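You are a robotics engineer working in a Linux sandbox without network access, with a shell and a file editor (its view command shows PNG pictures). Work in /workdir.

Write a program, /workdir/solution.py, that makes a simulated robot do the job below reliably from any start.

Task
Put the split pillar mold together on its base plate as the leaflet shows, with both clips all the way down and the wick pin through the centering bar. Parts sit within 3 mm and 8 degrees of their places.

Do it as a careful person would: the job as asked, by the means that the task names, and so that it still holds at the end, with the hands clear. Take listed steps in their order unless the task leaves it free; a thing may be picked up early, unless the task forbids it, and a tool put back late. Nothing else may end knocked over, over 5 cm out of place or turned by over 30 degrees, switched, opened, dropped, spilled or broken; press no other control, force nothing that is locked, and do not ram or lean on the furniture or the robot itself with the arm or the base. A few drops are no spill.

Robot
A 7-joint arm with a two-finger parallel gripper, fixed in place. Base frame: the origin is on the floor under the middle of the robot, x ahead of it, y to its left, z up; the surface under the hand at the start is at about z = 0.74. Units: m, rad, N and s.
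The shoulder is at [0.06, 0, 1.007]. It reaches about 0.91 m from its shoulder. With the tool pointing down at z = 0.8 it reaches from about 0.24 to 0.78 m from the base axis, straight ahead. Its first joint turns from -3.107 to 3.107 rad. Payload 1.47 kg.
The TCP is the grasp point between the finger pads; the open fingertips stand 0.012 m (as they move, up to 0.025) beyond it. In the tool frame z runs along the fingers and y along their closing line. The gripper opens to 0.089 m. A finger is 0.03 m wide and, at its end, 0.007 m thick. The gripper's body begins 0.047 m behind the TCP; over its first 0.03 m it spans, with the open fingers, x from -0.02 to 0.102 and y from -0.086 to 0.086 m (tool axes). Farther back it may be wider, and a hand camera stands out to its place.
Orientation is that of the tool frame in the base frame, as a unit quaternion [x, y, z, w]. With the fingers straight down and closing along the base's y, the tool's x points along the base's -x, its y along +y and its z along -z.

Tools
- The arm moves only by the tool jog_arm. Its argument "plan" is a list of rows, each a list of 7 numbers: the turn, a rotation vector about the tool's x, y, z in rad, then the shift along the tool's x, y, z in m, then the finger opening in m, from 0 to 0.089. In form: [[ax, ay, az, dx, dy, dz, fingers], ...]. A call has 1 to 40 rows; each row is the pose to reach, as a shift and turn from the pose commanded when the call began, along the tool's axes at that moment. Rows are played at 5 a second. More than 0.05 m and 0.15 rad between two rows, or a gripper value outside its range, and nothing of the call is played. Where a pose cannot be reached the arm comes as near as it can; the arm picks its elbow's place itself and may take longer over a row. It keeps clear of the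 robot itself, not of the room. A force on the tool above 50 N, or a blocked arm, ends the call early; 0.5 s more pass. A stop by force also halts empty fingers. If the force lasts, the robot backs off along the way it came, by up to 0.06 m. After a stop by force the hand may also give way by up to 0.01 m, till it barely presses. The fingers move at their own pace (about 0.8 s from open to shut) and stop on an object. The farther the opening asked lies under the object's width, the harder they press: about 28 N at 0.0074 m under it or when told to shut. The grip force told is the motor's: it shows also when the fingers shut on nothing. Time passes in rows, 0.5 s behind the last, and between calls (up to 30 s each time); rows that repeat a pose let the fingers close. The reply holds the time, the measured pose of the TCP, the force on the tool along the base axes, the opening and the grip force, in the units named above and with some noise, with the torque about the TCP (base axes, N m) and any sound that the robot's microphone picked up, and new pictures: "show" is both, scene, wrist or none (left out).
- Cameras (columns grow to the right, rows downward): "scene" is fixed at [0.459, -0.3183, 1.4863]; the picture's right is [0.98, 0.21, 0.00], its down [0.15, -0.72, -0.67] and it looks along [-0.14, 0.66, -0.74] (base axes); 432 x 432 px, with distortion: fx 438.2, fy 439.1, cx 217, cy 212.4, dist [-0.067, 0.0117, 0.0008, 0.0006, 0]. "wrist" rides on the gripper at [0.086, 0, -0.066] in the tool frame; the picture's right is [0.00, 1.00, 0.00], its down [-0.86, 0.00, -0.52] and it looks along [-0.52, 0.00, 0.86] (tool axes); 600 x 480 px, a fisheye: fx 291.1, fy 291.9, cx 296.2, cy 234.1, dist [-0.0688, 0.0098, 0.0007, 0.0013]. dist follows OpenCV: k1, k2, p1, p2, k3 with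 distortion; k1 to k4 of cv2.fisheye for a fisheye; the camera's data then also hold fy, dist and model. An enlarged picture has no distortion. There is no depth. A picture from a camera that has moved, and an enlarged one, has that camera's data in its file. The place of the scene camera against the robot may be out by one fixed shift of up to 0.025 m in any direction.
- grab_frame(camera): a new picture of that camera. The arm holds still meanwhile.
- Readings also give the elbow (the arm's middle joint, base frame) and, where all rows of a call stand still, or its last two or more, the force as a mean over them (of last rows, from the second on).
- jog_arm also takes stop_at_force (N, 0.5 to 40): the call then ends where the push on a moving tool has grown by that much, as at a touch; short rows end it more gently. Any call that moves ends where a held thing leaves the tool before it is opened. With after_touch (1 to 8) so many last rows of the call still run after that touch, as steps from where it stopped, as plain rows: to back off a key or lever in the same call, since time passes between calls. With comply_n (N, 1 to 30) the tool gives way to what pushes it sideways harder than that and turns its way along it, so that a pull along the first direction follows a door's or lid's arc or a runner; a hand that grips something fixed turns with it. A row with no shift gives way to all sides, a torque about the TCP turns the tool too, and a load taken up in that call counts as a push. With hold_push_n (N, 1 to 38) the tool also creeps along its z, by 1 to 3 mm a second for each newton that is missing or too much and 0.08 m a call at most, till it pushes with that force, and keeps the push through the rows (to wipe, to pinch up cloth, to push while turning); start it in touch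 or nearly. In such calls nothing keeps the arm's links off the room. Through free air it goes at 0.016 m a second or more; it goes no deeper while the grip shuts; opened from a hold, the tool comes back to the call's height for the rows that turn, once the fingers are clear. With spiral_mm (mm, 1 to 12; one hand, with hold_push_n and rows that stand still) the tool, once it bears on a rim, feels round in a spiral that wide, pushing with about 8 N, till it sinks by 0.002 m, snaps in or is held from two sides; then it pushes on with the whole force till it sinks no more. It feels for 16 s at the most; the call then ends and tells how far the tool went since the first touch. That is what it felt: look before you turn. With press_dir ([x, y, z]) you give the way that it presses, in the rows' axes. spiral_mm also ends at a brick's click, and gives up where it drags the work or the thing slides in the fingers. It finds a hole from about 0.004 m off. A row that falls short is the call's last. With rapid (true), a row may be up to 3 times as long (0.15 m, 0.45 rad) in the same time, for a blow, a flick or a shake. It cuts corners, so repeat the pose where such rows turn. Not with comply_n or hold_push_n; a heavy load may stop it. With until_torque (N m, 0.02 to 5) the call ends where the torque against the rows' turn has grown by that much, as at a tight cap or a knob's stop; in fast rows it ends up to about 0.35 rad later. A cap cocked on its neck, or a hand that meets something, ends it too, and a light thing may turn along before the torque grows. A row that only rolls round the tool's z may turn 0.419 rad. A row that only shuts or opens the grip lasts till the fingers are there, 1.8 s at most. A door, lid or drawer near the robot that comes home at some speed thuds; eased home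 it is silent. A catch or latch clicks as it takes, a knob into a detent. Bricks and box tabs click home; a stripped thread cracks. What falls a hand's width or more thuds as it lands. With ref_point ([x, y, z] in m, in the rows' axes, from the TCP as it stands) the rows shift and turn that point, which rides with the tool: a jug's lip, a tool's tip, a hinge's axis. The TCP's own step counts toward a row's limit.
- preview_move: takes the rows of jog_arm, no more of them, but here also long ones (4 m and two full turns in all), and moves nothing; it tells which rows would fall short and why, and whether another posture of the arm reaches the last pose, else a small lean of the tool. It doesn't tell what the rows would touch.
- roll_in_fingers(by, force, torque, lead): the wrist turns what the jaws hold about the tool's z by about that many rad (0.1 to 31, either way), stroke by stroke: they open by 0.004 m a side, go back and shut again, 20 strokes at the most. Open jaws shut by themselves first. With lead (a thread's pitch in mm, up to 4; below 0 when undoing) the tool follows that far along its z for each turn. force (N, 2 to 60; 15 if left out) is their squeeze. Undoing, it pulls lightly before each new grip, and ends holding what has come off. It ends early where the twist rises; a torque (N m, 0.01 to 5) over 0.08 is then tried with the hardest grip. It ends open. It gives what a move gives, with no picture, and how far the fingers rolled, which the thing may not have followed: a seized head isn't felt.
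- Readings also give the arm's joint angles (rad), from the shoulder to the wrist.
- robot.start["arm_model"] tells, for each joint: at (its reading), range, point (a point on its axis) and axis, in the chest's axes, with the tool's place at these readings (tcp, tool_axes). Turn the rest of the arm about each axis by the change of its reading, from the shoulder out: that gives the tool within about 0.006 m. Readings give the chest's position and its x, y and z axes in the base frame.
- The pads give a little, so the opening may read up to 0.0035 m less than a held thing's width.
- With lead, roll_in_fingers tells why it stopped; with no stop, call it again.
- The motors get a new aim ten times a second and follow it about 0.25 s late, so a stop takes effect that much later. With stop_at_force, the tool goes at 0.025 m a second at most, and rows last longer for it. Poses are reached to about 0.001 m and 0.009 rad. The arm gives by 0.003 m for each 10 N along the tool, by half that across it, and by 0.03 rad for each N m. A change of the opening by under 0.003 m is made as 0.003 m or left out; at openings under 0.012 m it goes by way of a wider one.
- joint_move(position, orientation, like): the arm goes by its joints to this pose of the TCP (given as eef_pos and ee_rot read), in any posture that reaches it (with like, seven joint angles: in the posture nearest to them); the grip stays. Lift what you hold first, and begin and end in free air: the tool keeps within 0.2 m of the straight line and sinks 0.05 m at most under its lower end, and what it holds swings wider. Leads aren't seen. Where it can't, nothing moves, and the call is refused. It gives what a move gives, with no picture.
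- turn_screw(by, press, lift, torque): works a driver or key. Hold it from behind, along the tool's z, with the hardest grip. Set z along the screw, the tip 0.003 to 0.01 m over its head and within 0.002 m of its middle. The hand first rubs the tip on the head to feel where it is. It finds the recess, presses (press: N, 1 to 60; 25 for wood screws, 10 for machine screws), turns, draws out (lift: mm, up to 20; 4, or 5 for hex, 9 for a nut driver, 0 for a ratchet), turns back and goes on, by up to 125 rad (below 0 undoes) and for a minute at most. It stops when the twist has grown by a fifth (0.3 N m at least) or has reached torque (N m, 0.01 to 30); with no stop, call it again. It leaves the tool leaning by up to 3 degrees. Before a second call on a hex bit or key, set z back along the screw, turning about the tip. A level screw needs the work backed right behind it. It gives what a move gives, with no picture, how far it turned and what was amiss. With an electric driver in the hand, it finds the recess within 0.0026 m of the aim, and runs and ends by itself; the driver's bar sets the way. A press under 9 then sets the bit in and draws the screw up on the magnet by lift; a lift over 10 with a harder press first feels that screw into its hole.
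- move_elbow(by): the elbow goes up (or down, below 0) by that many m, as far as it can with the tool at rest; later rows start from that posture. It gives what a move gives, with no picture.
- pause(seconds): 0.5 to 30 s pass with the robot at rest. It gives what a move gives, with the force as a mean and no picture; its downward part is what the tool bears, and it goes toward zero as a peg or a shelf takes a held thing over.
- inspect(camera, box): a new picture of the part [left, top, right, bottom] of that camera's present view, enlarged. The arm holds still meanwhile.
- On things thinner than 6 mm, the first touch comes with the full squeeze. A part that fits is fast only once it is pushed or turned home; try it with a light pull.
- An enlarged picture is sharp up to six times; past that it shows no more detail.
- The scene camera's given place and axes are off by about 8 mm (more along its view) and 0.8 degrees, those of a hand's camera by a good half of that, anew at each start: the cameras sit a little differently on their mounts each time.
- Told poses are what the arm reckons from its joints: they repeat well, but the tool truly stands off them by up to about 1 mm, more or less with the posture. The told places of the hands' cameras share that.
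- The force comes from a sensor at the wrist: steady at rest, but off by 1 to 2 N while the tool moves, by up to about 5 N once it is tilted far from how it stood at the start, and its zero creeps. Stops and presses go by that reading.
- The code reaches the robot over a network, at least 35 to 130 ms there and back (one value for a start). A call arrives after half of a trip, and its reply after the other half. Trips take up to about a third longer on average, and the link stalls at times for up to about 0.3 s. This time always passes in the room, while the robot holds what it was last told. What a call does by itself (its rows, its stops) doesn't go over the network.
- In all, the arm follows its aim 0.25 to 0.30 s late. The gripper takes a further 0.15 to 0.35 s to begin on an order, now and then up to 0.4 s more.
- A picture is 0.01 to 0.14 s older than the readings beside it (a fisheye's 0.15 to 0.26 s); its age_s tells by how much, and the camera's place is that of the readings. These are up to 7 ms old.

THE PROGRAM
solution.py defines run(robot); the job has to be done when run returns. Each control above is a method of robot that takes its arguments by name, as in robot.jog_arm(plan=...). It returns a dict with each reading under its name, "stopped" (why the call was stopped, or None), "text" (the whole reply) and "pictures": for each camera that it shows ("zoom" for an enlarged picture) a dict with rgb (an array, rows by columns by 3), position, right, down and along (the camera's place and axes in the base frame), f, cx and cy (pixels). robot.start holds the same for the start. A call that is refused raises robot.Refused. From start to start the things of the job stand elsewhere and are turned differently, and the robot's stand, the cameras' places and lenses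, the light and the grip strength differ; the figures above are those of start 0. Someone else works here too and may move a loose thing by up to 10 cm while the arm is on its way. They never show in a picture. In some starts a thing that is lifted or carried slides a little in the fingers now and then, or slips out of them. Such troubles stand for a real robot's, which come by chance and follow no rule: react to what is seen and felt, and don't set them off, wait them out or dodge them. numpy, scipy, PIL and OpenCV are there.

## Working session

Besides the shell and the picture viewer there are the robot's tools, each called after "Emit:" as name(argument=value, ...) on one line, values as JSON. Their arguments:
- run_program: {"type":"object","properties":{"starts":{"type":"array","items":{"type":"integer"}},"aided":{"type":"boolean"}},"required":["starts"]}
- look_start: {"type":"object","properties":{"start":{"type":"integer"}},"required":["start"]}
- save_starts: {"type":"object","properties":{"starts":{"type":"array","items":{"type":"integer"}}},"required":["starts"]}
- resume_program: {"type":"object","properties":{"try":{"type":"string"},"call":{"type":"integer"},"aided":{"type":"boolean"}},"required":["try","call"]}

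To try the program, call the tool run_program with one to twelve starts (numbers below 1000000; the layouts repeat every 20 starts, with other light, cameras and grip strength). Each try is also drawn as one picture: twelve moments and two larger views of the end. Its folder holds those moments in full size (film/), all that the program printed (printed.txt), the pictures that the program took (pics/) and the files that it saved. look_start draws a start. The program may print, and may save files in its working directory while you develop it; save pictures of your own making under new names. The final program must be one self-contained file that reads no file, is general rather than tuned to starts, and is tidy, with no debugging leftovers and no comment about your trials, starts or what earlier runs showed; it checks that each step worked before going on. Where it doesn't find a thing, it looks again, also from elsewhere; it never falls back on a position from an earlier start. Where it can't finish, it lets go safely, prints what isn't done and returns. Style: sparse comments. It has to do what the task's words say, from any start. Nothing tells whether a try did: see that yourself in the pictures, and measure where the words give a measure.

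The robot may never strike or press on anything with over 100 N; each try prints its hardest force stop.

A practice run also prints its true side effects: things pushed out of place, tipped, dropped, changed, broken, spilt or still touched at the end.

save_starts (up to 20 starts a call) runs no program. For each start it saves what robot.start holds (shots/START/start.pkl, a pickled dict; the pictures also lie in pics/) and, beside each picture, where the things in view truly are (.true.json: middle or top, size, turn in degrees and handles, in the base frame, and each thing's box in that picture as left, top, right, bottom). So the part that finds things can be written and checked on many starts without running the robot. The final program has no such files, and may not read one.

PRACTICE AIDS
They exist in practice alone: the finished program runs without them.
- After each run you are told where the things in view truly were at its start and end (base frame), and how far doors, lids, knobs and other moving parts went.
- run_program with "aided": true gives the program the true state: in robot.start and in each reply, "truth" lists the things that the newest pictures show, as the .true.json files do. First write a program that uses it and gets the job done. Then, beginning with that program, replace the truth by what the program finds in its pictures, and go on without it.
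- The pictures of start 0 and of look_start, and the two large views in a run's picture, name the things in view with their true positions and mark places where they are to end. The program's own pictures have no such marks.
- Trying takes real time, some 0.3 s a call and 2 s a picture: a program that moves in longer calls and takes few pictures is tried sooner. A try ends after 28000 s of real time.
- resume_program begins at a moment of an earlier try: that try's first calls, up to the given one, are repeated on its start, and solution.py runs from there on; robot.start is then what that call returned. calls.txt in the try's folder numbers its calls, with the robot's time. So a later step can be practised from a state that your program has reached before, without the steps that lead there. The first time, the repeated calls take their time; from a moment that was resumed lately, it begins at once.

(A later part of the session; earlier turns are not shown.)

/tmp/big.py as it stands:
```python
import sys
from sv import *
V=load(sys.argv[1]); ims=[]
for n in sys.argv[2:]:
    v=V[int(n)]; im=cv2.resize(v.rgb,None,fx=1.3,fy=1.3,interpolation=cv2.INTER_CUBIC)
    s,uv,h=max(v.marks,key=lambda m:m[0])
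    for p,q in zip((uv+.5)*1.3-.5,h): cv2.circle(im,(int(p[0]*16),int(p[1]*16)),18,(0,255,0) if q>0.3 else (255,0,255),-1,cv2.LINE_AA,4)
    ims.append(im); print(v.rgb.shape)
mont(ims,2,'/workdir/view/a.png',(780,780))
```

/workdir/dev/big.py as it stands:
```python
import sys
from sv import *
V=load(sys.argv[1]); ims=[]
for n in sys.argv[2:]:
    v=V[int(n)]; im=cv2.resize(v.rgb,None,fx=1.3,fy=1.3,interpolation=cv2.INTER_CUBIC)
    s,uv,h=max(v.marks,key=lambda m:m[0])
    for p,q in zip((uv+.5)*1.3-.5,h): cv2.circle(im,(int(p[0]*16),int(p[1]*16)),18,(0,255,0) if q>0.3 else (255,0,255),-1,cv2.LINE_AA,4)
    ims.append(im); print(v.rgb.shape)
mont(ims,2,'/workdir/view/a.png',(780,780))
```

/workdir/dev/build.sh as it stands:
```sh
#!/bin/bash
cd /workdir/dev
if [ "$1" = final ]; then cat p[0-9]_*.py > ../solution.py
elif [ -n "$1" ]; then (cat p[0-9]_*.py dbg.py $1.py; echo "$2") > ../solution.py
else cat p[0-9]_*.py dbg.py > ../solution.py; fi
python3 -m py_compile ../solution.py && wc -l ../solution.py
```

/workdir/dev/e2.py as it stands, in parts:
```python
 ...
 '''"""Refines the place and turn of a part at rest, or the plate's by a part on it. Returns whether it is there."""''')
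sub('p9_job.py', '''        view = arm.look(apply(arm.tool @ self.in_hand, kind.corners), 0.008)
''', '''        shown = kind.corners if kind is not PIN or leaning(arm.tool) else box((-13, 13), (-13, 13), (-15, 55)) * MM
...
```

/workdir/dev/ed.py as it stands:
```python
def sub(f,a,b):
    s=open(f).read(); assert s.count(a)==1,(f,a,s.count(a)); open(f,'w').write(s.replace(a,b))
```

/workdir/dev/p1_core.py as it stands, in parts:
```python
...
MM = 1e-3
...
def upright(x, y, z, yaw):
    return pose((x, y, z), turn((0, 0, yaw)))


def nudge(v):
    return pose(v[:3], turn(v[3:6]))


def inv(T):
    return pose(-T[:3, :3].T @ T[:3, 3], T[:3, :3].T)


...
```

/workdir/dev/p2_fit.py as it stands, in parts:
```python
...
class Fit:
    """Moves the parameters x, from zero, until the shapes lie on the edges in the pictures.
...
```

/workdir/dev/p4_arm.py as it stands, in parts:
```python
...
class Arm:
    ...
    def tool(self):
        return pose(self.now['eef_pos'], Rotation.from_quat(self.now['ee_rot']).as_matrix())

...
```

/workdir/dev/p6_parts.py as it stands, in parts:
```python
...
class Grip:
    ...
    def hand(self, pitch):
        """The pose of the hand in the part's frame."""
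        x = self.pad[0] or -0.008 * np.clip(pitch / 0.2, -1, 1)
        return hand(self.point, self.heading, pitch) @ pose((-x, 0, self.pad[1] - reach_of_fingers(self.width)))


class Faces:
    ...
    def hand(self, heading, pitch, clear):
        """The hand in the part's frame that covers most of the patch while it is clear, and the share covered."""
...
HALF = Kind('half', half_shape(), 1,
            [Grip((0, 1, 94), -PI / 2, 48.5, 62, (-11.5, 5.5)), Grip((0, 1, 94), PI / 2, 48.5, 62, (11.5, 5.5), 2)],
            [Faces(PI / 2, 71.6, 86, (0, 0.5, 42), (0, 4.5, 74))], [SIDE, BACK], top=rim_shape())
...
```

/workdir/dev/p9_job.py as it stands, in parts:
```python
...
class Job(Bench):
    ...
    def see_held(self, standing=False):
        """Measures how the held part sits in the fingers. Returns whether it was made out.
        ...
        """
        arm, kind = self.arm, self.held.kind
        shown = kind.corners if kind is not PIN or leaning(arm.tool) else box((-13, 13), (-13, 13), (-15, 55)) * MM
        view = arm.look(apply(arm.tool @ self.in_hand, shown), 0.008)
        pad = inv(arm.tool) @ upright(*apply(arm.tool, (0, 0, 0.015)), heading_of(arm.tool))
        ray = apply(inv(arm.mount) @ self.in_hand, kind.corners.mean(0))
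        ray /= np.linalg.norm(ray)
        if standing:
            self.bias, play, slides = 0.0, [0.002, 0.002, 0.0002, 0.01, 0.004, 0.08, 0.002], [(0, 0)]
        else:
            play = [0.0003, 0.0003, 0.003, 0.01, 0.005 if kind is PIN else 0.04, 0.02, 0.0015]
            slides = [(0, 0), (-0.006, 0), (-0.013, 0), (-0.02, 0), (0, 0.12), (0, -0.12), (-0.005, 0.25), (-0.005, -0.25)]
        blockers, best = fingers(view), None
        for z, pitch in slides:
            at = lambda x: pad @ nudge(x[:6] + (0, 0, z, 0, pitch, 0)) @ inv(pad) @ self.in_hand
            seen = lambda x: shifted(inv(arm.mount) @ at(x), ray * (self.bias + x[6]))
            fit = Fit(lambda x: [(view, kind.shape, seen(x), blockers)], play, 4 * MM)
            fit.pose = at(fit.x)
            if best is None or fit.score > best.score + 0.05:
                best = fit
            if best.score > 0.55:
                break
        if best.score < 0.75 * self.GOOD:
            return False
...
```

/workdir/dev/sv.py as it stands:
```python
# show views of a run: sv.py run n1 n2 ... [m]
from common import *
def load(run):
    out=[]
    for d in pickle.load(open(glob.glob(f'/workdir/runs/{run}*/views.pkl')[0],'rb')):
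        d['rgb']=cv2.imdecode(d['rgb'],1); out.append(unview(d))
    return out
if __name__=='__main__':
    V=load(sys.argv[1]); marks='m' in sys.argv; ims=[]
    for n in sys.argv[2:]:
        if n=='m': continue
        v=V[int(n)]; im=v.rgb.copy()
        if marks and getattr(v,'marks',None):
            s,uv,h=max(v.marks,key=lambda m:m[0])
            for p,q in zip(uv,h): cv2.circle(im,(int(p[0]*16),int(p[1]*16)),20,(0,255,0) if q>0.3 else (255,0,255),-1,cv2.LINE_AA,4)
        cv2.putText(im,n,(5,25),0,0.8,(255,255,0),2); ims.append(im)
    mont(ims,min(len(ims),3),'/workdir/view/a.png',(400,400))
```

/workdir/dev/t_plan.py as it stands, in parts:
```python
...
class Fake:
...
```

View /workdir/view/a.png

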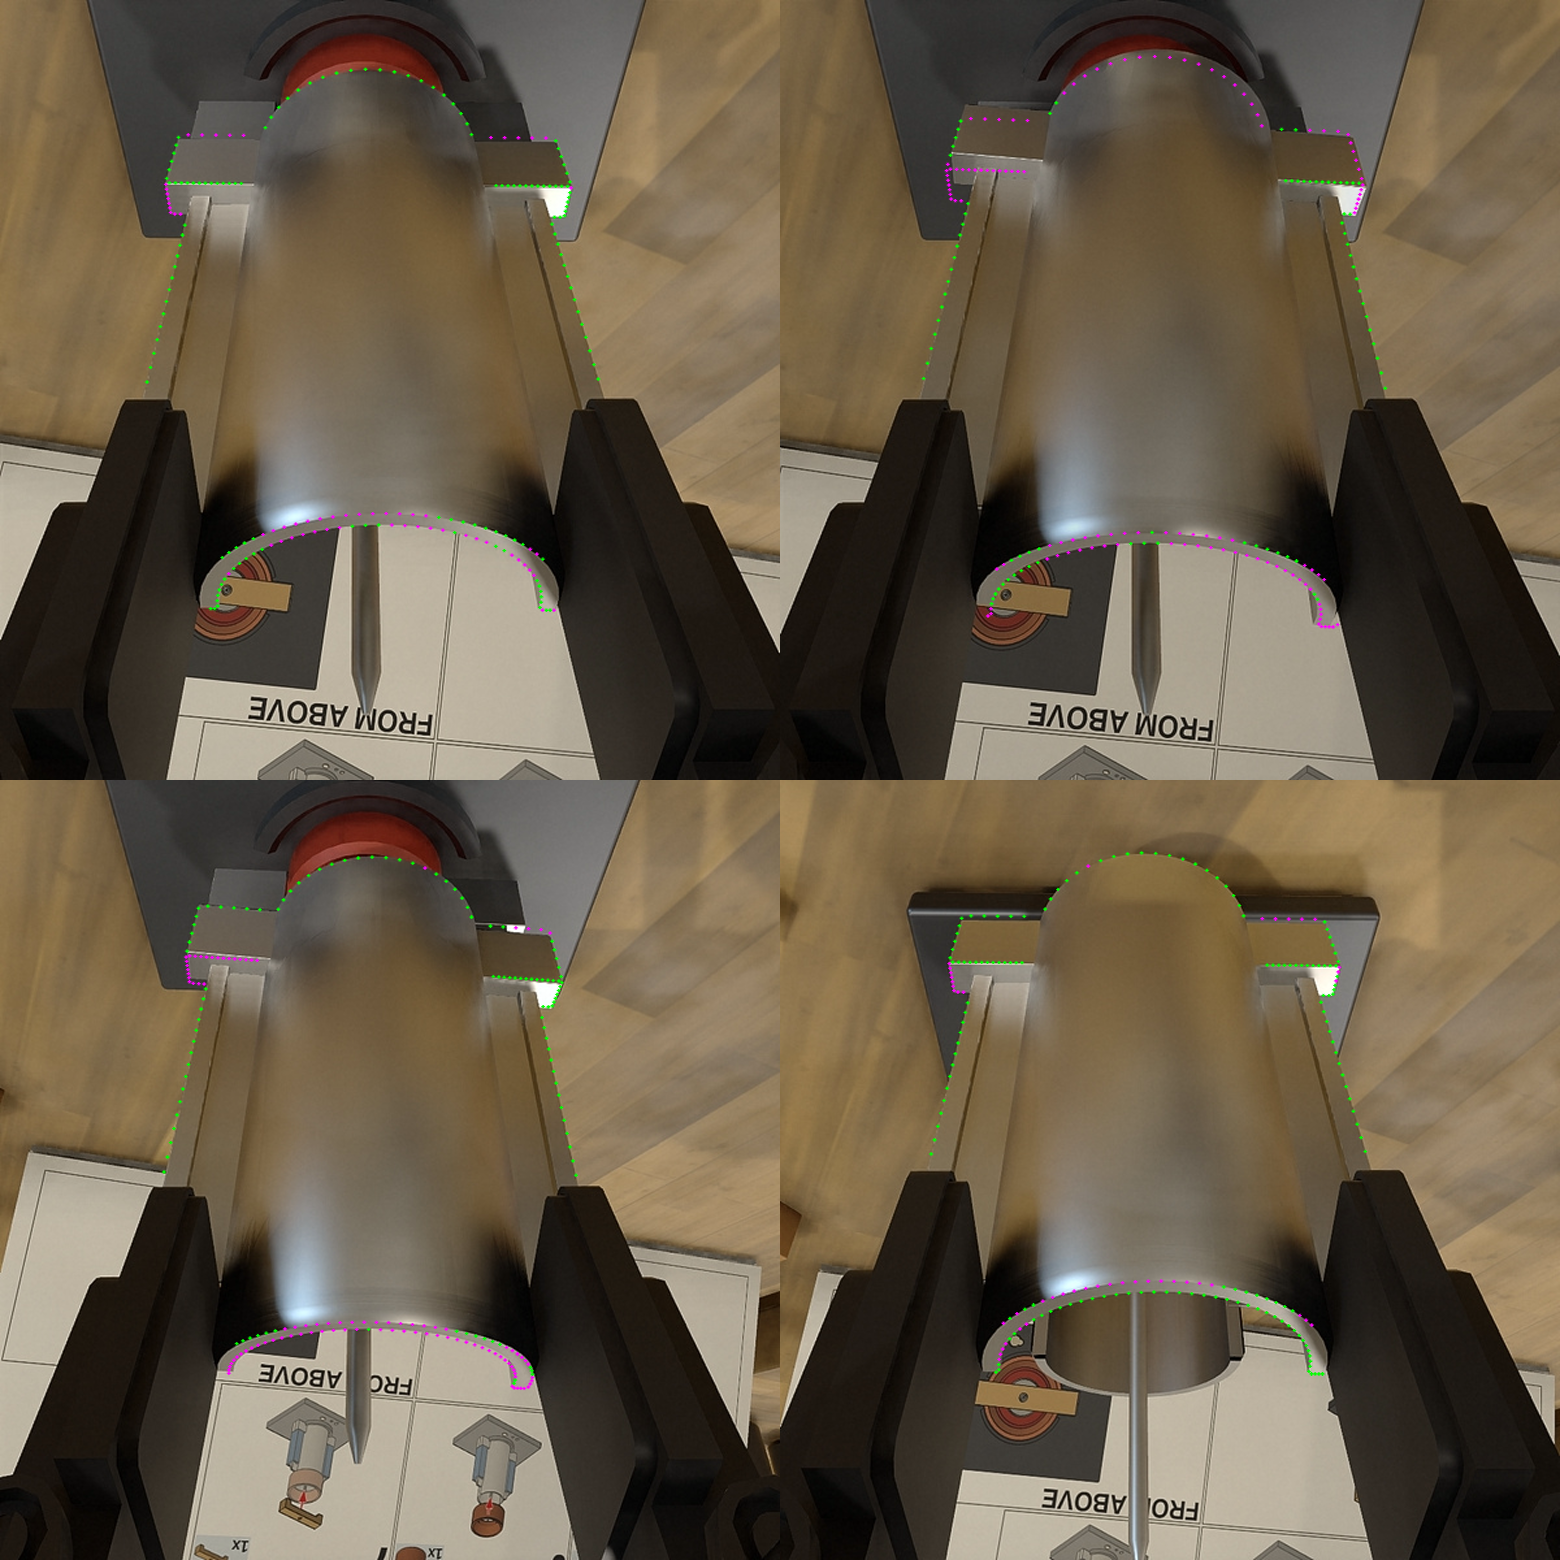

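```bash
cd /workdir/dev; grep -B6 -A3 "left the tool" ../runs/035_start63/trace.txt | cut -c1-170 | head -20
cat > e3.py <<'EOF'
from ed import sub
sub('p9_job.py', """[0.002, 0.002, 0.0002, 0.01, 0.004, 0.08, 0.002], [(0, 0)]
""", """[0.002, 0.002, 0.0002, 0.01, 0.004, 0.08, 0.002], [(0, 0, 0)]
""")
sub('p9_job.py', """            slides = [(0, 0), (-0.006, 0), (-0.013, 0), (-0.02, 0), (0, 0.12), (0, -0.12), (-0.005, 0.25), (-0.005, -0.25)]
""", """            slides = [(z * MM, 0, 0) for z in (0, -6, -13, -20)] + [(0, s * 0.12, 0) for s in (1, -1)]
            slides += [(-0.005, s * 0.25, 0) for s in (1, -1)]
            slides += [(0, pitch, s * 0.09) for pitch in (0, 0.08, -0.08) for s in (1, -1) if kind is HALF]
""")
sub('p9_job.py', """        for z, pitch in slides:
            at = lambda x: pad @ nudge(x[:6] + (0, 0, z, 0, pitch, 0)) @ inv(pad) @ self.in_hand
""", """        for z, pitch, spin in slides:
            at = lambda x: pad @ nudge(x[:6] + (0, 0, z, 0, pitch, 0)) @ inv(pad) @ self.in_hand @ upright(0, 0, 0, spin)
""")
EOF
python3 e3.py
cat > t_held.py <<'EOF'
from sv import *
from t_plan import Fake
V = load('035_start63'); job = Job(Fake(3)); arm = job.arm
job.held = job.parts[2]; job.bias = -1.2e-3
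job.in_hand = inv(HALF.grips[0].hand(0.18)); print(job.in_hand[:3, 3] * 1e3, np.degrees(job.in_hand[:2, 2]))
if job.in_hand[0, 2] > 0: job.in_hand = inv(HALF.grips[0].hand(-0.18))
job.in_hand[:3, 3] = np.array([4.9, -1, 111.7]) * MM
scores = []
_fi = Fit.__init__
def fi(s, *a, **k): _fi(s, *a, **k); scores.append(round(s.score, 2))
Fit.__init__ = fi
for n in (60, 62, 64, 66, 68, 70, 72, 74, 76, 78):
    v = V[n]; arm.look = lambda *a: v
    arm.now = dict(eef_pos=v.tool[:3, 3], ee_rot=Rotation.from_matrix(v.tool[:3, :3]).as_quat()); arm.mount = inv(v.tool) @ v.cam
    del scores[:]; t = time.time(); r = job.see_held(); X = job.in_hand
    print(n, r, X[:3, 3] * 1e3, np.degrees(X[:2, 2]), '%.1f' % np.degrees(np.arctan2(X[0, 0], X[1, 0])), scores, '%.1f s' % (time.time() - t))
EOF
python3 t_held.py
```

```text
   82 see_held True o 0.0393 at [-0.8 -0.9 30.7] axis [ 3.2 -0.2] bias 0.5 #22 0.83/74 
   82 see base plate True [370.5 425.8 740. ] 160.7 #23 0.80/111 0.80/111 
   83 play False z 0.7860 F [0.3, 0.3, 0.0] o 0.0393 stopped in row 12: the force on the tool changed by as much as was ask  
   82 touch_down 0.0 0.0 -> 2.3 
   76 insert seal short 2.3 
   92 play False z 0.7966 F [0.2, 0.0, -0.1] o 0.0204 stopped in row 9: the force on the tool changed by as much as was aske  
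  110 play False z 0.7946 F [-0.7, -0.7, 2.1] o 0.0180 stopped in row 2: the held thing left the tool; the commanded pose is   
   92 push F [-0.7 -0.7  2.1] 
   89 press press seal 0.6 
  117 see base plate True [370.4 425.8 740. ] 160.6 #24 0.72/160 0.72/160 
[-29.313  -0.    109.646] [10.258  0.   ]
60 True [  4.829  -0.965 111.704] [-10.218   0.027] -0.4 [0.58] 0.0 s
62 True [  4.711  -0.925 111.719] [-10.156   0.058] -0.4 [0.46, 0.41, 0.22, 0.17, 0.16, 0.26, 0.14, 0.16, 0.3, 0.32, 0.23, 0.34, 0.27, 0.23] 0.7 s
64 True [ 10.204   1.537 109.838] [-13.591  -1.394] -4.9 [0.32, 0.27, 0.27, 0.18, 0.29, 0.18, 0.12, 0.17, 0.22, 0.49, 0.27, 0.49, 0.15, 0.23] 0.7 s
66 True [ 10.294   1.598 109.772] [-13.682  -1.513] -4.9 [0.49, 0.45, 0.26, 0.18, 0.21, 0.16, 0.13, 0.17, 0.33, 0.34, 0.28, 0.33, 0.32, 0.25] 0.7 s
68 True [ 12.818   1.377 109.032] [-15.243  -1.408] -5.0 [0.49, 0.44, 0.25, 0.19, 0.49, 0.19, 0.14, 0.16, 0.32, 0.34, 0.31, 0.36, 0.21, 0.26] 0.8 s
70 True [ 13.913   1.181 108.675] [-15.934  -1.293] -5.2 [0.5, 0.45, 0.23, 0.19, 0.27, 0.18, 0.14, 0.16, 0.33, 0.35, 0.29, 0.34, 0.32, 0.26] 0.8 s
72 True [ 15.451   1.043 108.17 ] [-16.89  -1.22] -5.3 [0.49, 0.43, 0.25, 0.18, 0.49, 0.17, 0.14, 0.13, 0.33, 0.36, 0.3, 0.35, 0.32, 0.26] 0.7 s
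74 True [ 15.438   1.024 108.199] [-16.898  -1.199] -5.3 [0.5, 0.44, 0.23, 0.18, 0.25, 0.17, 0.14, 0.17, 0.34, 0.37, 0.28, 0.35, 0.34, 0.36] 0.7 s
76 True [ 17.125   0.791 107.625] [-17.944  -1.06 ] -5.4 [0.49, 0.43, 0.23, 0.18, 0.49, 0.18, 0.15, 0.17, 0.33, 0.35, 0.31, 0.36, 0.33, 0.28] 0.7 s
78 True [ 16.33    0.996 108.641] [-17.286  -1.202] -5.4 [0.44, 0.44, 0.21, 0.21, 0.18, 0.12, 0.13, 0.18, 0.31, 0.32, 0.28, 0.32, 0.32, 0.19] 0.7 s
```

```bash
cd /workdir/dev; tail -1 ../runs/031_start9/solution.py; ./build.sh inj "SEED, CHANCE, SPAN, LIFT, TILT, KINDS = 1, 1.0, (0.1, 0.9), (0, 0.03), 0.15, (PIN,)"
```

```text
SEED, CHANCE, SPAN, LIFT, TILT, KINDS = 1, 0.7, (0.1, 0.9), (0, 0.03), 0.15, (SEAL, PIN, HALF, CLIP, COLLAR, BAR)
1979 ../solution.py
```

Emit:
run_program(starts=[9,16,18,2], aided=true)

```text
start 9: the program ran to its end; ended at 951 s after 587 calls; force stops 0; side effects: none; picture: runs/036_start9/film.png
truly, at the start (base frame, m): mold base plate middle [0.611, -0.309, 0.75], turned -94.0 degrees; mold seal middle [0.45, 0.142, 0.748], turned 79.0 degrees; wick pin middle [0.56, -0.132, 0.82], turned -91.0 degrees; mold half middle [0.521, 0.102, 0.79], turned -109.0 degrees; mold half middle [0.501, -0.255, 0.79], turned 64.0 degrees; mold clip middle [0.419, -0.046, 0.769], turned -93.0 degrees; mold clip middle [0.326, 0.264, 0.769], turned 81.0 degrees; pouring collar middle [0.569, 0.239, 0.754], turned -88.0 degrees; centering bar middle [0.419, -0.369, 0.748], turned 14.0 degrees
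truly, at the end (base frame, m): mold base plate middle [0.611, -0.309, 0.75], turned -94.0 degrees; wick pin middle [0.612, -0.309, 0.827], turned -50.0 degrees; mold half middle [0.624, -0.31, 0.803], turned -94.0 degrees; mold half middle [0.599, -0.309, 0.803], turned 86.0 degrees; mold clip middle [0.61, -0.343, 0.8], turned -94.0 degrees; mold clip middle [0.613, -0.276, 0.8], turned 86.0 degrees; pouring collar middle [0.612, -0.309, 0.856], turned -86.0 degrees; centering bar middle [0.611, -0.308, 0.871], turned 86.0 degrees; wick pin holder middle [0.56, -0.132, 0.751], turned -91.0 degrees; sample candle pair middle [0.82, -0.17, 0.834], turned 90.0 degrees; carousel leaflet middle [0.86, -0.572, 0.873], turned 0.0 degrees; orange wax cube middle [0.995, -0.286, 0.753], turned 102.0 degrees; white wax disc middle [0.996, -0.173, 0.747], turned 173.0 degrees
The wick pin slipped out of the fingers; looking for it.
The mold is put together.
LET wick pin 2/11 h77; SLIP wick pin; again wick pin; aside; again wick pin; NOT PICKED wick pin; aside; aside; aside; aside; wick pin short 1.8 | real 933 s

start 16: the program ran to its end; ended at 595 s after 418 calls; force stops 0; side effects: none; picture: runs/036_start16/film.png
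truly, at the start (base frame, m): mold base plate middle [0.568, -0.04, 0.75], turned 74.0 degrees; mold seal middle [0.348, -0.126, 0.748], turned -151.0 degrees; wick pin middle [0.632, -0.191, 0.82], turned -113.0 degrees; mold half middle [0.508, 0.101, 0.79], turned -60.0 degrees; mold half middle [0.482, -0.274, 0.79], turned 50.0 degrees; mold clip middle [0.503, -0.196, 0.769], turned -132.0 degrees; mold clip middle [0.394, 0.237, 0.769], turned 90.0 degrees; pouring collar middle [0.364, 0.068, 0.754], turned -169.0 degrees; centering bar middle [0.446, -0.441, 0.748], turned 126.0 degrees; wick pin holder middle [0.632, -0.191, 0.751], turned -113.0 degrees; pillar mold leaflet middle [0.796, 0.113, 0.873], turned -91.0 degrees
truly, at the end (base frame, m): mold base plate middle [0.568, -0.04, 0.75], turned 74.0 degrees; mold seal middle [0.569, -0.041, 0.761], turned -141.0 degrees; wick pin middle [0.568, -0.041, 0.827], turned -57.0 degrees; mold half middle [0.58, -0.044, 0.803], turned -108.0 degrees; mold half middle [0.557, -0.036, 0.803], turned 72.0 degrees; mold clip middle [0.558, -0.072, 0.8], turned -108.0 degrees; mold clip middle [0.578, -0.008, 0.8], turned 72.0 degrees; pouring collar middle [0.569, -0.04, 0.856], turned -167.0 degrees; centering bar middle [0.568, -0.041, 0.871], turned 74.0 degrees; wick pin holder middle [0.632, -0.191, 0.751], turned -113.0 degrees; pillar mold leaflet middle [0.796, 0.113, 0.873], turned -91.0 degrees; sample candle pair middle [0.82, -0.22, 0.834], turned 90.0 degrees
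The wick pin slipped out of the fingers; looking for it.
The mold is put together.
LET wick pin 2/10 h67; SLIP wick pin; again wick pin | real 585 s

start 18: the program ran to its end; ended at 692 s after 504 calls; force stops 0; side effects: none; picture: runs/036_start18/film.png
truly, at the start (base frame, m): mold base plate middle [0.238, 0.386, 0.75], turned 119.0 degrees; mold seal middle [0.126, 0.641, 0.748], turned -111.0 degrees; wick pin middle [0.418, 0.47, 0.82], turned -73.0 degrees; mold half middle [0.232, 0.636, 0.79], turned -49.0 degrees; mold half middle [0.385, 0.207, 0.79], turned 93.0 degrees; mold clip middle [0.439, 0.397, 0.769], turned -38.0 degrees; mold clip middle [0.031, 0.534, 0.769], turned 126.0 degrees; pouring collar middle [0.083, 0.47, 0.754], turned -78.0 degrees; centering bar middle [0.567, 0.421, 0.748], turned 161.0 degrees; wick pin holder middle [0.418, 0.47, 0.751], turned -73.0 degrees; pillar mold leaflet middle [0.301, 0.797, 0.873], turned -55.0 degrees; sample candle pair middle [0.629, 0.601, 0.834], turned 135.0 degrees
truly, at the end (base frame, m): mold base plate middle [0.238, 0.386, 0.75], turned 119.0 degrees; wick pin middle [0.237, 0.386, 0.827], turned -102.0 degrees; mold half middle [0.249, 0.392, 0.803], turned -60.0 degrees; mold half middle [0.227, 0.38, 0.803], turned 120.0 degrees; mold clip middle [0.255, 0.357, 0.8], turned -60.0 degrees; mold clip middle [0.222, 0.415, 0.8], turned 120.0 degrees; pouring collar middle [0.238, 0.386, 0.856], turned -83.0 degrees; centering bar middle [0.239, 0.386, 0.871], turned 120.0 degrees; wick pin holder middle [0.418, 0.47, 0.751], turned -73.0 degrees
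The wick pin slipped out of the fingers; looking for it.
The clip slipped out of the fingers; looking for it.
The collar slipped out of the fingers; looking for it.
The mold is put together.
LET wick pin 4/14 h60; SLIP wick pin; again wick pin; SLIP clip; again clip; SLIP collar; again collar | real 681 s

start 2: the program ran to its end; ended at 1026 s after 708 calls; force stops 0; side effects: none; picture: runs/036_start2/film.png
truly, at the start (base frame, m): mold base plate middle [0.373, 0.152, 0.75], turned 150.0 degrees; mold seal middle [0.581, 0.039, 0.748], turned -47.0 degrees; wick pin middle [0.488, -0.034, 0.82], turned -115.0 degrees; mold half middle [0.498, 0.262, 0.79], turned -94.0 degrees; mold half middle [0.463, -0.267, 0.79], turned 95.0 degrees; mold clip middle [0.435, -0.109, 0.769], turned -75.0 degrees; mold clip middle [0.307, 0.32, 0.769], turned 98.0 degrees; pouring collar middle [0.514, 0.166, 0.754], turned -119.0 degrees; centering bar middle [0.393, 0.003, 0.748], turned 51.0 degrees; wick pin holder middle [0.488, -0.034, 0.751], turned -115.0 degrees
truly, at the end (base frame, m): mold base plate middle [0.373, 0.152, 0.75], turned 150.0 degrees; mold seal middle [0.373, 0.152, 0.761], turned -44.0 degrees; wick pin middle [0.373, 0.152, 0.827], turned -149.0 degrees; mold half middle [0.379, 0.163, 0.803], turned -30.0 degrees; mold half middle [0.367, 0.141, 0.803], turned 150.0 degrees; mold clip middle [0.402, 0.135, 0.8], turned -30.0 degrees; mold clip middle [0.344, 0.169, 0.8], turned 150.0 degrees; pouring collar middle [0.373, 0.152, 0.856], turned -127.0 degrees; centering bar middle [0.373, 0.151, 0.871], turned 150.0 degrees; wick pin holder middle [0.488, -0.034, 0.751], turned -115.0 degrees; pillar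 mold leaflet middle [0.746, 0.263, 0.873], turned -89.0 degrees
The wick pin slipped out of the fingers; looking for it.
The centering bar slipped out of the fingers; looking for it.
The mold is put together.
LET wick pin 2/13 h53; SLIP wick pin; again wick pin; aside; aside; NOT HELD wick pin; again wick pin; NOT PICKED wick pin; NOT HELD clip; REFUSED clip; again clip; NOT PLACED clip; SLIP centering bar; again centering bar | real 1053 s
```

```bash
cd /workdir; awk '/choose ---- wick/{f=1} /choose ---- half/{f=0} f' runs/036_start9/trace.txt | grep -v "see base\|play True\|route\|matches" | cut -c1-170
```

```text
  126 choose ---- wick pin seat cost 0.0 lean 0.0 -> 0.0 
  134 see wick pin True [ 560.3 -132.7  754. ] -13.1 #28 0.72/163 0.72/163 
  137 see wick pin True [ 560.1 -132.8  754. ] -17.3 #29 0.70/163 0.70/163 
  144 see_held True o 0.0040 at [ -0.6   0.2 100.2] axis [0.  0.1] bias -0.1 #30 0.79/116 
  126 pick o 0.0040 
LET wick pin 2/11 h77
  151 SLIP wick pin [ 567.5 -160.3  913.3] 27.7 tilt 163 None
  160 inspect_seat seal True [-0.5 -1.5  5.2  0.9 -0.6 -0.1] #33 0.82/98 0.82/98 
  171 examine wick pin 0.51 [ 533.8 -198.7  754.1] 44.5 tilt 88 #39 (cpu 5)
  161 find_again again wick pin [ 533.8 -198.7  754.1] 44.5 tilt 88 (cpu 7)
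  188 choose ---- wick pin aside cost 31.9 lean 0.0 -> 7.0 (cpu 5)
  209 see wick pin True [ 533.2 -199.1  754.1] 44.7 tilt 88 #40 0.50/145 0.49/143 
  211 see wick pin True [ 533.6 -199.4  754.1] 44.1 tilt 88 #41 0.60/132 0.60/132 
  234 examine wick pin 0.51 [ 535.9 -195.9  752.4] 43.2 tilt 87 #47 (cpu 5)
  226 find_again again wick pin [ 535.9 -195.9  752.4] 43.2 tilt 87 (cpu 6)
  188 pick NOT PICKED wick pin (cpu 7)
  251 choose ---- wick pin aside cost 33.2 lean 32.0 -> 3.0 (cpu 9)
  275 see wick pin True [ 535.7 -194.9  752.4] 43.1 tilt 87 #48 0.50/89 0.37/57 
  278 see wick pin True [ 535.3 -195.3  752.4] 43.0 tilt 87 #49 0.60/80 0.60/80 
  283 see_held True o 0.0040 at [-47.8  -0.2  14.8] axis [56.7  0.4] bias 0.1 #50 0.77/9 
  251 pick o 0.0040 
  291 play False z 0.7714 F [-0.2, 0.1, -0.1] o 0.0040 stopped in row 14: the force on the tool changed by as much as was ask  
  304 examine wick pin 0.52 [650.1  35.8 751.8] 13.4 tilt 97 #54 (cpu 6)
  320 choose ---- wick pin aside cost 22.6 lean 0.0 -> 1.0 (cpu 6)
  343 see wick pin True [648.9  37.4 751.8] 13.9 tilt 97 #55 0.48/126 0.48/126 
  346 see wick pin True [648.7  37.9 751.8] 13.9 tilt 97 #56 0.46/106 0.46/106 
  352 see_held True o 0.0036 at [-48.2  -0.1  15.5] axis [56.9  0.6] bias -0.0 #57 0.54/6 
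  320 pick o 0.0036 
  357 play False z 0.7679 F [-0.2, -0.2, 0.2] o 0.0036 stopped in row 13: the force on the tool changed by as much as was ask  
  369 examine wick pin 0.50 [606.2  74.3 751.1] 16.7 tilt 95 #61 (cpu 6)
  384 choose ---- wick pin aside cost 22.9 lean 0.0 -> 0.0 (cpu 5)
  403 see wick pin True [605.6  73.6 751.1] 16.7 tilt 95 #62 0.47/109 0.47/109 
  405 see wick pin True [606.2  73.1 751.1] 16.5 tilt 95 #63 0.50/109 0.50/109 
  411 see_held True o 0.0036 at [50.8  0.7 17.3] axis [-57.   -0.3] bias 2.3 #64 0.72/57 
  384 pick o 0.0036 
  416 play False z 0.7683 F [-0.3, 0.0, 0.4] o 0.0036 stopped in row 14: the force on the tool changed by as much as was ask  
  428 examine wick pin 0.50 [640.6  78.4 750.4] -14.3 tilt 95 #68 (cpu 5)
  448 choose ---- wick pin aside cost 22.7 lean 0.0 -> 1.0 (cpu 5)
  466 see wick pin True [639.6  77.  750.4] -14.2 tilt 95 #69 0.53/109 0.53/109 
  468 see wick pin True [639.6  76.7 750.4] -14.2 tilt 95 #70 0.55/109 0.55/109 
  474 see_held True o 0.0036 at [50.4  0.7 17.7] axis [-57.1  -0.5] bias 0.7 #71 0.69/57 
  448 pick o 0.0036 
  495 examine wick pin 0.51 [678.1  52.1 753.8] -53.7 tilt 95 #75 (cpu 5)
  513 choose ---- wick pin seat cost 12.7 lean 49.0 -> 46.0 
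  532 see wick pin True [677.   51.7 753.8] -54.2 tilt 95 #76 0.48/160 0.34/159 
  535 see wick pin True [676.9  51.7 753.8] -54.2 tilt 95 #77 0.47/159 0.39/159 
  540 see_held True o 0.0040 at [38.5  0.3 69.9] axis [-41.2  -0.4] bias 0.3 #78 0.45/122 
  513 pick o 0.0040 
  555 see_held True o 0.0040 at [38.6  0.2 70.1] axis [-41.1  -0.1] bias -0.4 #79 0.54/117 0.19/124 0.18/123 0.09/127 0.26/120 0.49/118 0.23/118 0.30/115 
  558 see_held True o 0.0040 at [38.5  0.3 70.1] axis [-41.   -0.1] bias -0.2 #81 0.51/117 0.15/120 0.17/124 0.18/123 0.25/120 0.46/118 0.26/124 0.29/118 
  558 see seal True [ 611.4 -310.8  753. ] 85.4 #83 0.53/100 0.54/100 
  560 play False z 0.8393 F [1.0, 0.4, 0.2] o 0.0040 stopped in row 16: the force on the tool changed by as much as was ask  
  558 touch_down 0.0 0.0 -> 1.8 
  542 insert wick pin short 1.8 
  569 inspect_seat wick pin True [ 0.6 -0.4  1.6 -0.4 -0.  -0.2] #85 0.74/164 0.71/164 
  542 place ok 
```

```bash
cd /workdir; awk '/choose ---- clip/{f=1} /choose ---- collar/{f=0} f' runs/036_start2/trace.txt | grep -v "see base\|play True\|route\|matches" | cut -c1-190 | head -90
```

```text
  538 choose ---- clip seat cost 2.6 lean 0.0 -> 0.0 
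  547 see clip True [ 435.  -108.6  740. ] -75.6 #105 0.82/199 0.82/199 
  550 see clip True [ 435.2 -108.5  740. ] -75.7 #106 0.80/199 0.80/199 
  556 see_held True o 0.0175 at [-7.8 -0.4 54.8] axis [-0.1 -0.1] bias -0.5 #107 0.73/95 
  538 pick o 0.0175 
  562 see_held True o 0.0175 at [-8.  -0.4 56.5] axis [0.3 0. ] bias -0.3 #108 0.68/96 
  565 see_held True o 0.0175 at [-7.8 -0.5 56.6] axis [-0.   0.1] bias 0.3 #110 0.67/99 
  566 play False z 0.8274 F [0.2, -0.1, 0.5] o 0.0175 stopped in row 39: the force on the tool changed by as much as was ask  
  565 touch_down 0.0 0.0 -> -0.2 
  558 insert clip short -0.2 
  581 play False z 0.8542 F [-0.1, -0.2, 0.5] o 0.0119 stopped in row 11: the force on the tool changed by as much as was ask  
  581 push F [-2.1 -0.6 19.2] 
  578 press press clip 0.2 
  599 inspect_seat clip True [ 1.3  0.4  1.5 -0.1  0.6 -0.4] #113 0.82/199 0.63/199 
  558 place ok 
  600 choose ---- clip seat cost 3.6 lean 0.0 -> 0.0 
  610 see clip True [306.9 320.1 740. ] 97.6 #114 0.81/199 0.81/199 
  612 see clip True [306.8 319.8 740. ] 97.5 #115 0.74/199 0.74/199 
  618 see_held True o 0.0175 at [-8.4 -0.5 54.9] axis [ 0.1 -0. ] bias -0.5 #116 0.70/97 
  600 pick o 0.0175 
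  628 see_held NOT HELD clip o 0.0175 at [-8.4 -0.5 54.9] axis [ 0.1 -0. ] bias -0.3 #117 0.15/93 0.12/97 0.13/99 0.17/99 0.30/97 0.15/90 0.26/87 0.11/87 
  631 see_held True o 0.0175 at [-9.   0.1 74.6] axis [ 0.9 -0.5] bias -0.4 #119 0.10/92 0.21/110 0.22/110 0.34/101 0.22/97 0.09/90 0.25/88 0.18/93 
  633 see_held True o 0.0175 at [ 6.2 -0.1 82.2] axis [-13.6  -0.2] bias 0.0 #121 0.23/125 0.37/135 0.37/135 0.26/153 0.43/107 0.20/124 0.52/106 0.21/123 
  635 see_held True o 0.0175 at [ 4.5 -0.1 83.2] axis [-11.9  -0.2] bias -0.5 #123 0.44/138 0.40/138 0.24/169 0.27/174 0.31/139 0.42/133 0.34/114 0.45/136 
  637 play False z 0.8985 F [-0.3, -0.3, 0.3] o 0.0175 stopped in row 19: the force on the tool changed by as much as was ask  
  635 touch_down 0.0 0.0 -> 45.2 
  645 see_held True o 0.0175 at [ 4.4 -0.2 83.1] axis [-11.8  -0.1] bias -0.7 #125 0.45/137 0.32/147 0.28/163 0.28/173 0.42/136 0.45/137 0.26/123 0.36/141 
  646 play False z 0.8976 F [0.0, -0.5, 0.4] o 0.0175 stopped in row 19: the force on the tool changed by as much as was ask  
  645 touch_down 0.0 0.0 -> 44.3 
  654 see_held True o 0.0175 at [ 5.2 -0.3 82.9] axis [-12.4   0.1] bias -1.0 #127 0.48/136 0.32/147 0.27/163 0.30/172 0.43/136 0.47/137 0.24/123 0.40/136 
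  656 play False z 0.9040 F [-0.1, -0.5, 0.9] o 0.0175 stopped in row 15: the force on the tool changed by as much as was ask  
  654 touch_down -1.5 0.0 -> 51.0 
  663 see_held True o 0.0175 at [ 4.8 -0.4 82.9] axis [-12.1   0.2] bias -0.7 #129 0.48/137 0.32/147 0.27/161 0.28/174 0.43/136 0.45/137 0.24/124 0.37/141 
  664 play False z 0.8964 F [-0.2, -0.1, -1.0] o 0.0175 stopped in row 19: the force on the tool changed by as much as was ask  
  663 touch_down 1.5 0.0 -> 43.3 
  672 see_held True o 0.0175 at [-0.9 -0.3 83.4] axis [-7.3  0.1] bias 0.1 #131 0.47/138 0.33/146 0.29/157 0.30/172 0.47/136 0.47/137 0.27/122 0.40/137 
  674 play False z 0.9071 F [-0.1, 0.0, 0.5] o 0.0175 stopped in row 16: the force on the tool changed by as much as was ask  
  672 touch_down 3.0 0.0 -> 53.5 
  681 see_held True o 0.0175 at [-1.1 -0.5 83.6] axis [-7.2  0.3] bias -0.2 #133 0.46/138 0.46/138 0.32/141 0.26/172 0.48/137 0.39/138 0.32/123 0.36/138 
  683 play False z 0.9072 F [0.1, -0.5, 0.8] o 0.0175 stopped in row 15: the force on the tool changed by as much as was ask  
  681 touch_down 1.5 -1.5 -> 53.4 
  690 see_held True o 0.0175 at [-1.1 -0.6 83.6] axis [-7.1  0.4] bias -0.3 #135 0.46/138 0.46/138 0.31/143 0.25/170 0.48/137 0.39/138 0.32/122 0.35/137 
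  691 play False z 0.9074 F [-0.2, -0.5, 0.7] o 0.0175 stopped in row 15: the force on the tool changed by as much as was ask  
  690 touch_down 1.5 1.5 -> 53.6 
  698 see_held True o 0.0175 at [-1.1 -0.6 83.6] axis [-7.1  0.4] bias -0.4 #137 0.45/137 0.45/137 0.33/136 0.25/171 0.48/137 0.39/137 0.35/123 0.36/137 
  700 play False z 0.9072 F [0.1, -0.1, 0.8] o 0.0175 stopped in row 15: the force on the tool changed by as much as was ask  
  698 touch_down 0.0 -1.5 -> 53.4 
  707 see_held True o 0.0175 at [-1.1 -0.6 83.6] axis [-7.1  0.5] bias -0.4 #139 0.46/137 0.46/137 0.31/143 0.25/171 0.48/136 0.39/137 0.32/122 0.36/137 
  708 play False z 0.9073 F [0.2, -0.5, 0.5] o 0.0175 stopped in row 15: the force on the tool changed by as much as was ask  
  707 touch_down 0.0 1.5 -> 53.5 
  715 see_held True o 0.0175 at [-1.  -0.7 83.5] axis [-7.1  0.5] bias -0.4 #141 0.46/137 0.39/142 0.32/139 0.25/171 0.48/135 0.39/137 0.34/122 0.36/137 
  717 play False z 0.9071 F [0.5, -0.1, 0.7] o 0.0175 stopped in row 16: the force on the tool changed by as much as was ask  
  715 touch_down 3.0 -1.5 -> 53.3 
  724 see_held True o 0.0175 at [-1.  -0.7 83.5] axis [-7.1  0.5] bias -0.3 #143 0.46/137 0.39/141 0.32/140 0.25/169 0.48/135 0.39/137 0.34/122 0.36/137 
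  726 play False z 0.9056 F [-0.2, -0.9, 0.7] o 0.0175 stopped in row 16: the force on the tool changed by as much as was ask  
  724 touch_down 3.0 1.5 -> 51.9 
  733 see_held True o 0.0175 at [-1.  -0.8 83.5] axis [-7.1  0.6] bias -0.3 #145 0.46/137 0.39/141 0.32/137 0.22/177 0.47/136 0.39/137 0.35/123 0.36/137 
  734 play False z 0.9070 F [0.2, -0.1, 0.7] o 0.0175 stopped in row 15: the force on the tool changed by as much as was ask  
  733 touch_down -1.5 -1.5 -> 53.3 
  620 insert REFUSED clip (cpu 7)
  763 inspect_seat half True [-0.   0.2  0.7  0.2  0.4  1.3] #149 0.58/101 0.58/101 
  764 inspect_seat half True [-0.1  0.   0.2 -0.2 -0.4  1.7] #151 0.62/101 0.63/101 
  765 inspect_seat clip True [-0.9  0.7 -0.2 -0.2 -0.1  1.1] #153 0.72/199 0.41/199 
  773 examine clip 0.80 [306.2 325.2 740. ] 97.5 #159 (cpu 6)
  767 find_again again clip [306.2 325.2 740. ] 97.5 (cpu 8)
  620 place NOT PLACED clip (cpu 15)
  792 choose ---- clip seat cost 4.4 lean 0.0 -> 0.0 
  805 see clip True [305.9 325.  740. ] 97.6 #160 0.80/199 0.80/199 
  807 see clip True [305.7 324.9 740. ] 97.6 #161 0.73/199 0.73/199 
  813 see_held True o 0.0175 at [-8.4 -0.3 55.2] axis [-0.2 -0.2] bias -0.4 #162 0.70/97 
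  792 pick o 0.0175 
  822 see_held True o 0.0175 at [-8.5 -0.3 55.3] axis [ 0.1 -0.2] bias -0.6 #163 0.68/96 
  825 see_held True o 0.0175 at [-8.6 -0.4 55.3] axis [ 0.2 -0.1] bias -0.3 #165 0.66/97 
  826 play False z 0.8262 F [-0.2, -0.3, 0.7] o 0.0175 stopped in row 38: the force on the tool changed by as much as was ask  
  825 touch_down 0.0 0.0 -> -0.1 
  815 insert clip short -0.1 
  841 play False z 0.8541 F [-0.1, -0.3, 0.5] o 0.0119 stopped in row 12: the force on the tool changed by as much as was ask  
  841 push F [-1.8 -2.7 18.4] 
  838 press press clip 0.1 
  858 inspect_seat clip True [ 0.9 -0.8  1.8 -0.1  0.5 -0.2] #168 0.83/199 0.83/199 
  815 place ok 
```

```bash
cd /workdir/dev; python3 big.py 036_start2 117 119 123 143
```

```text
(600, 600, 3)
(600, 600, 3)
(600, 600, 3)
(600, 600, 3)
```

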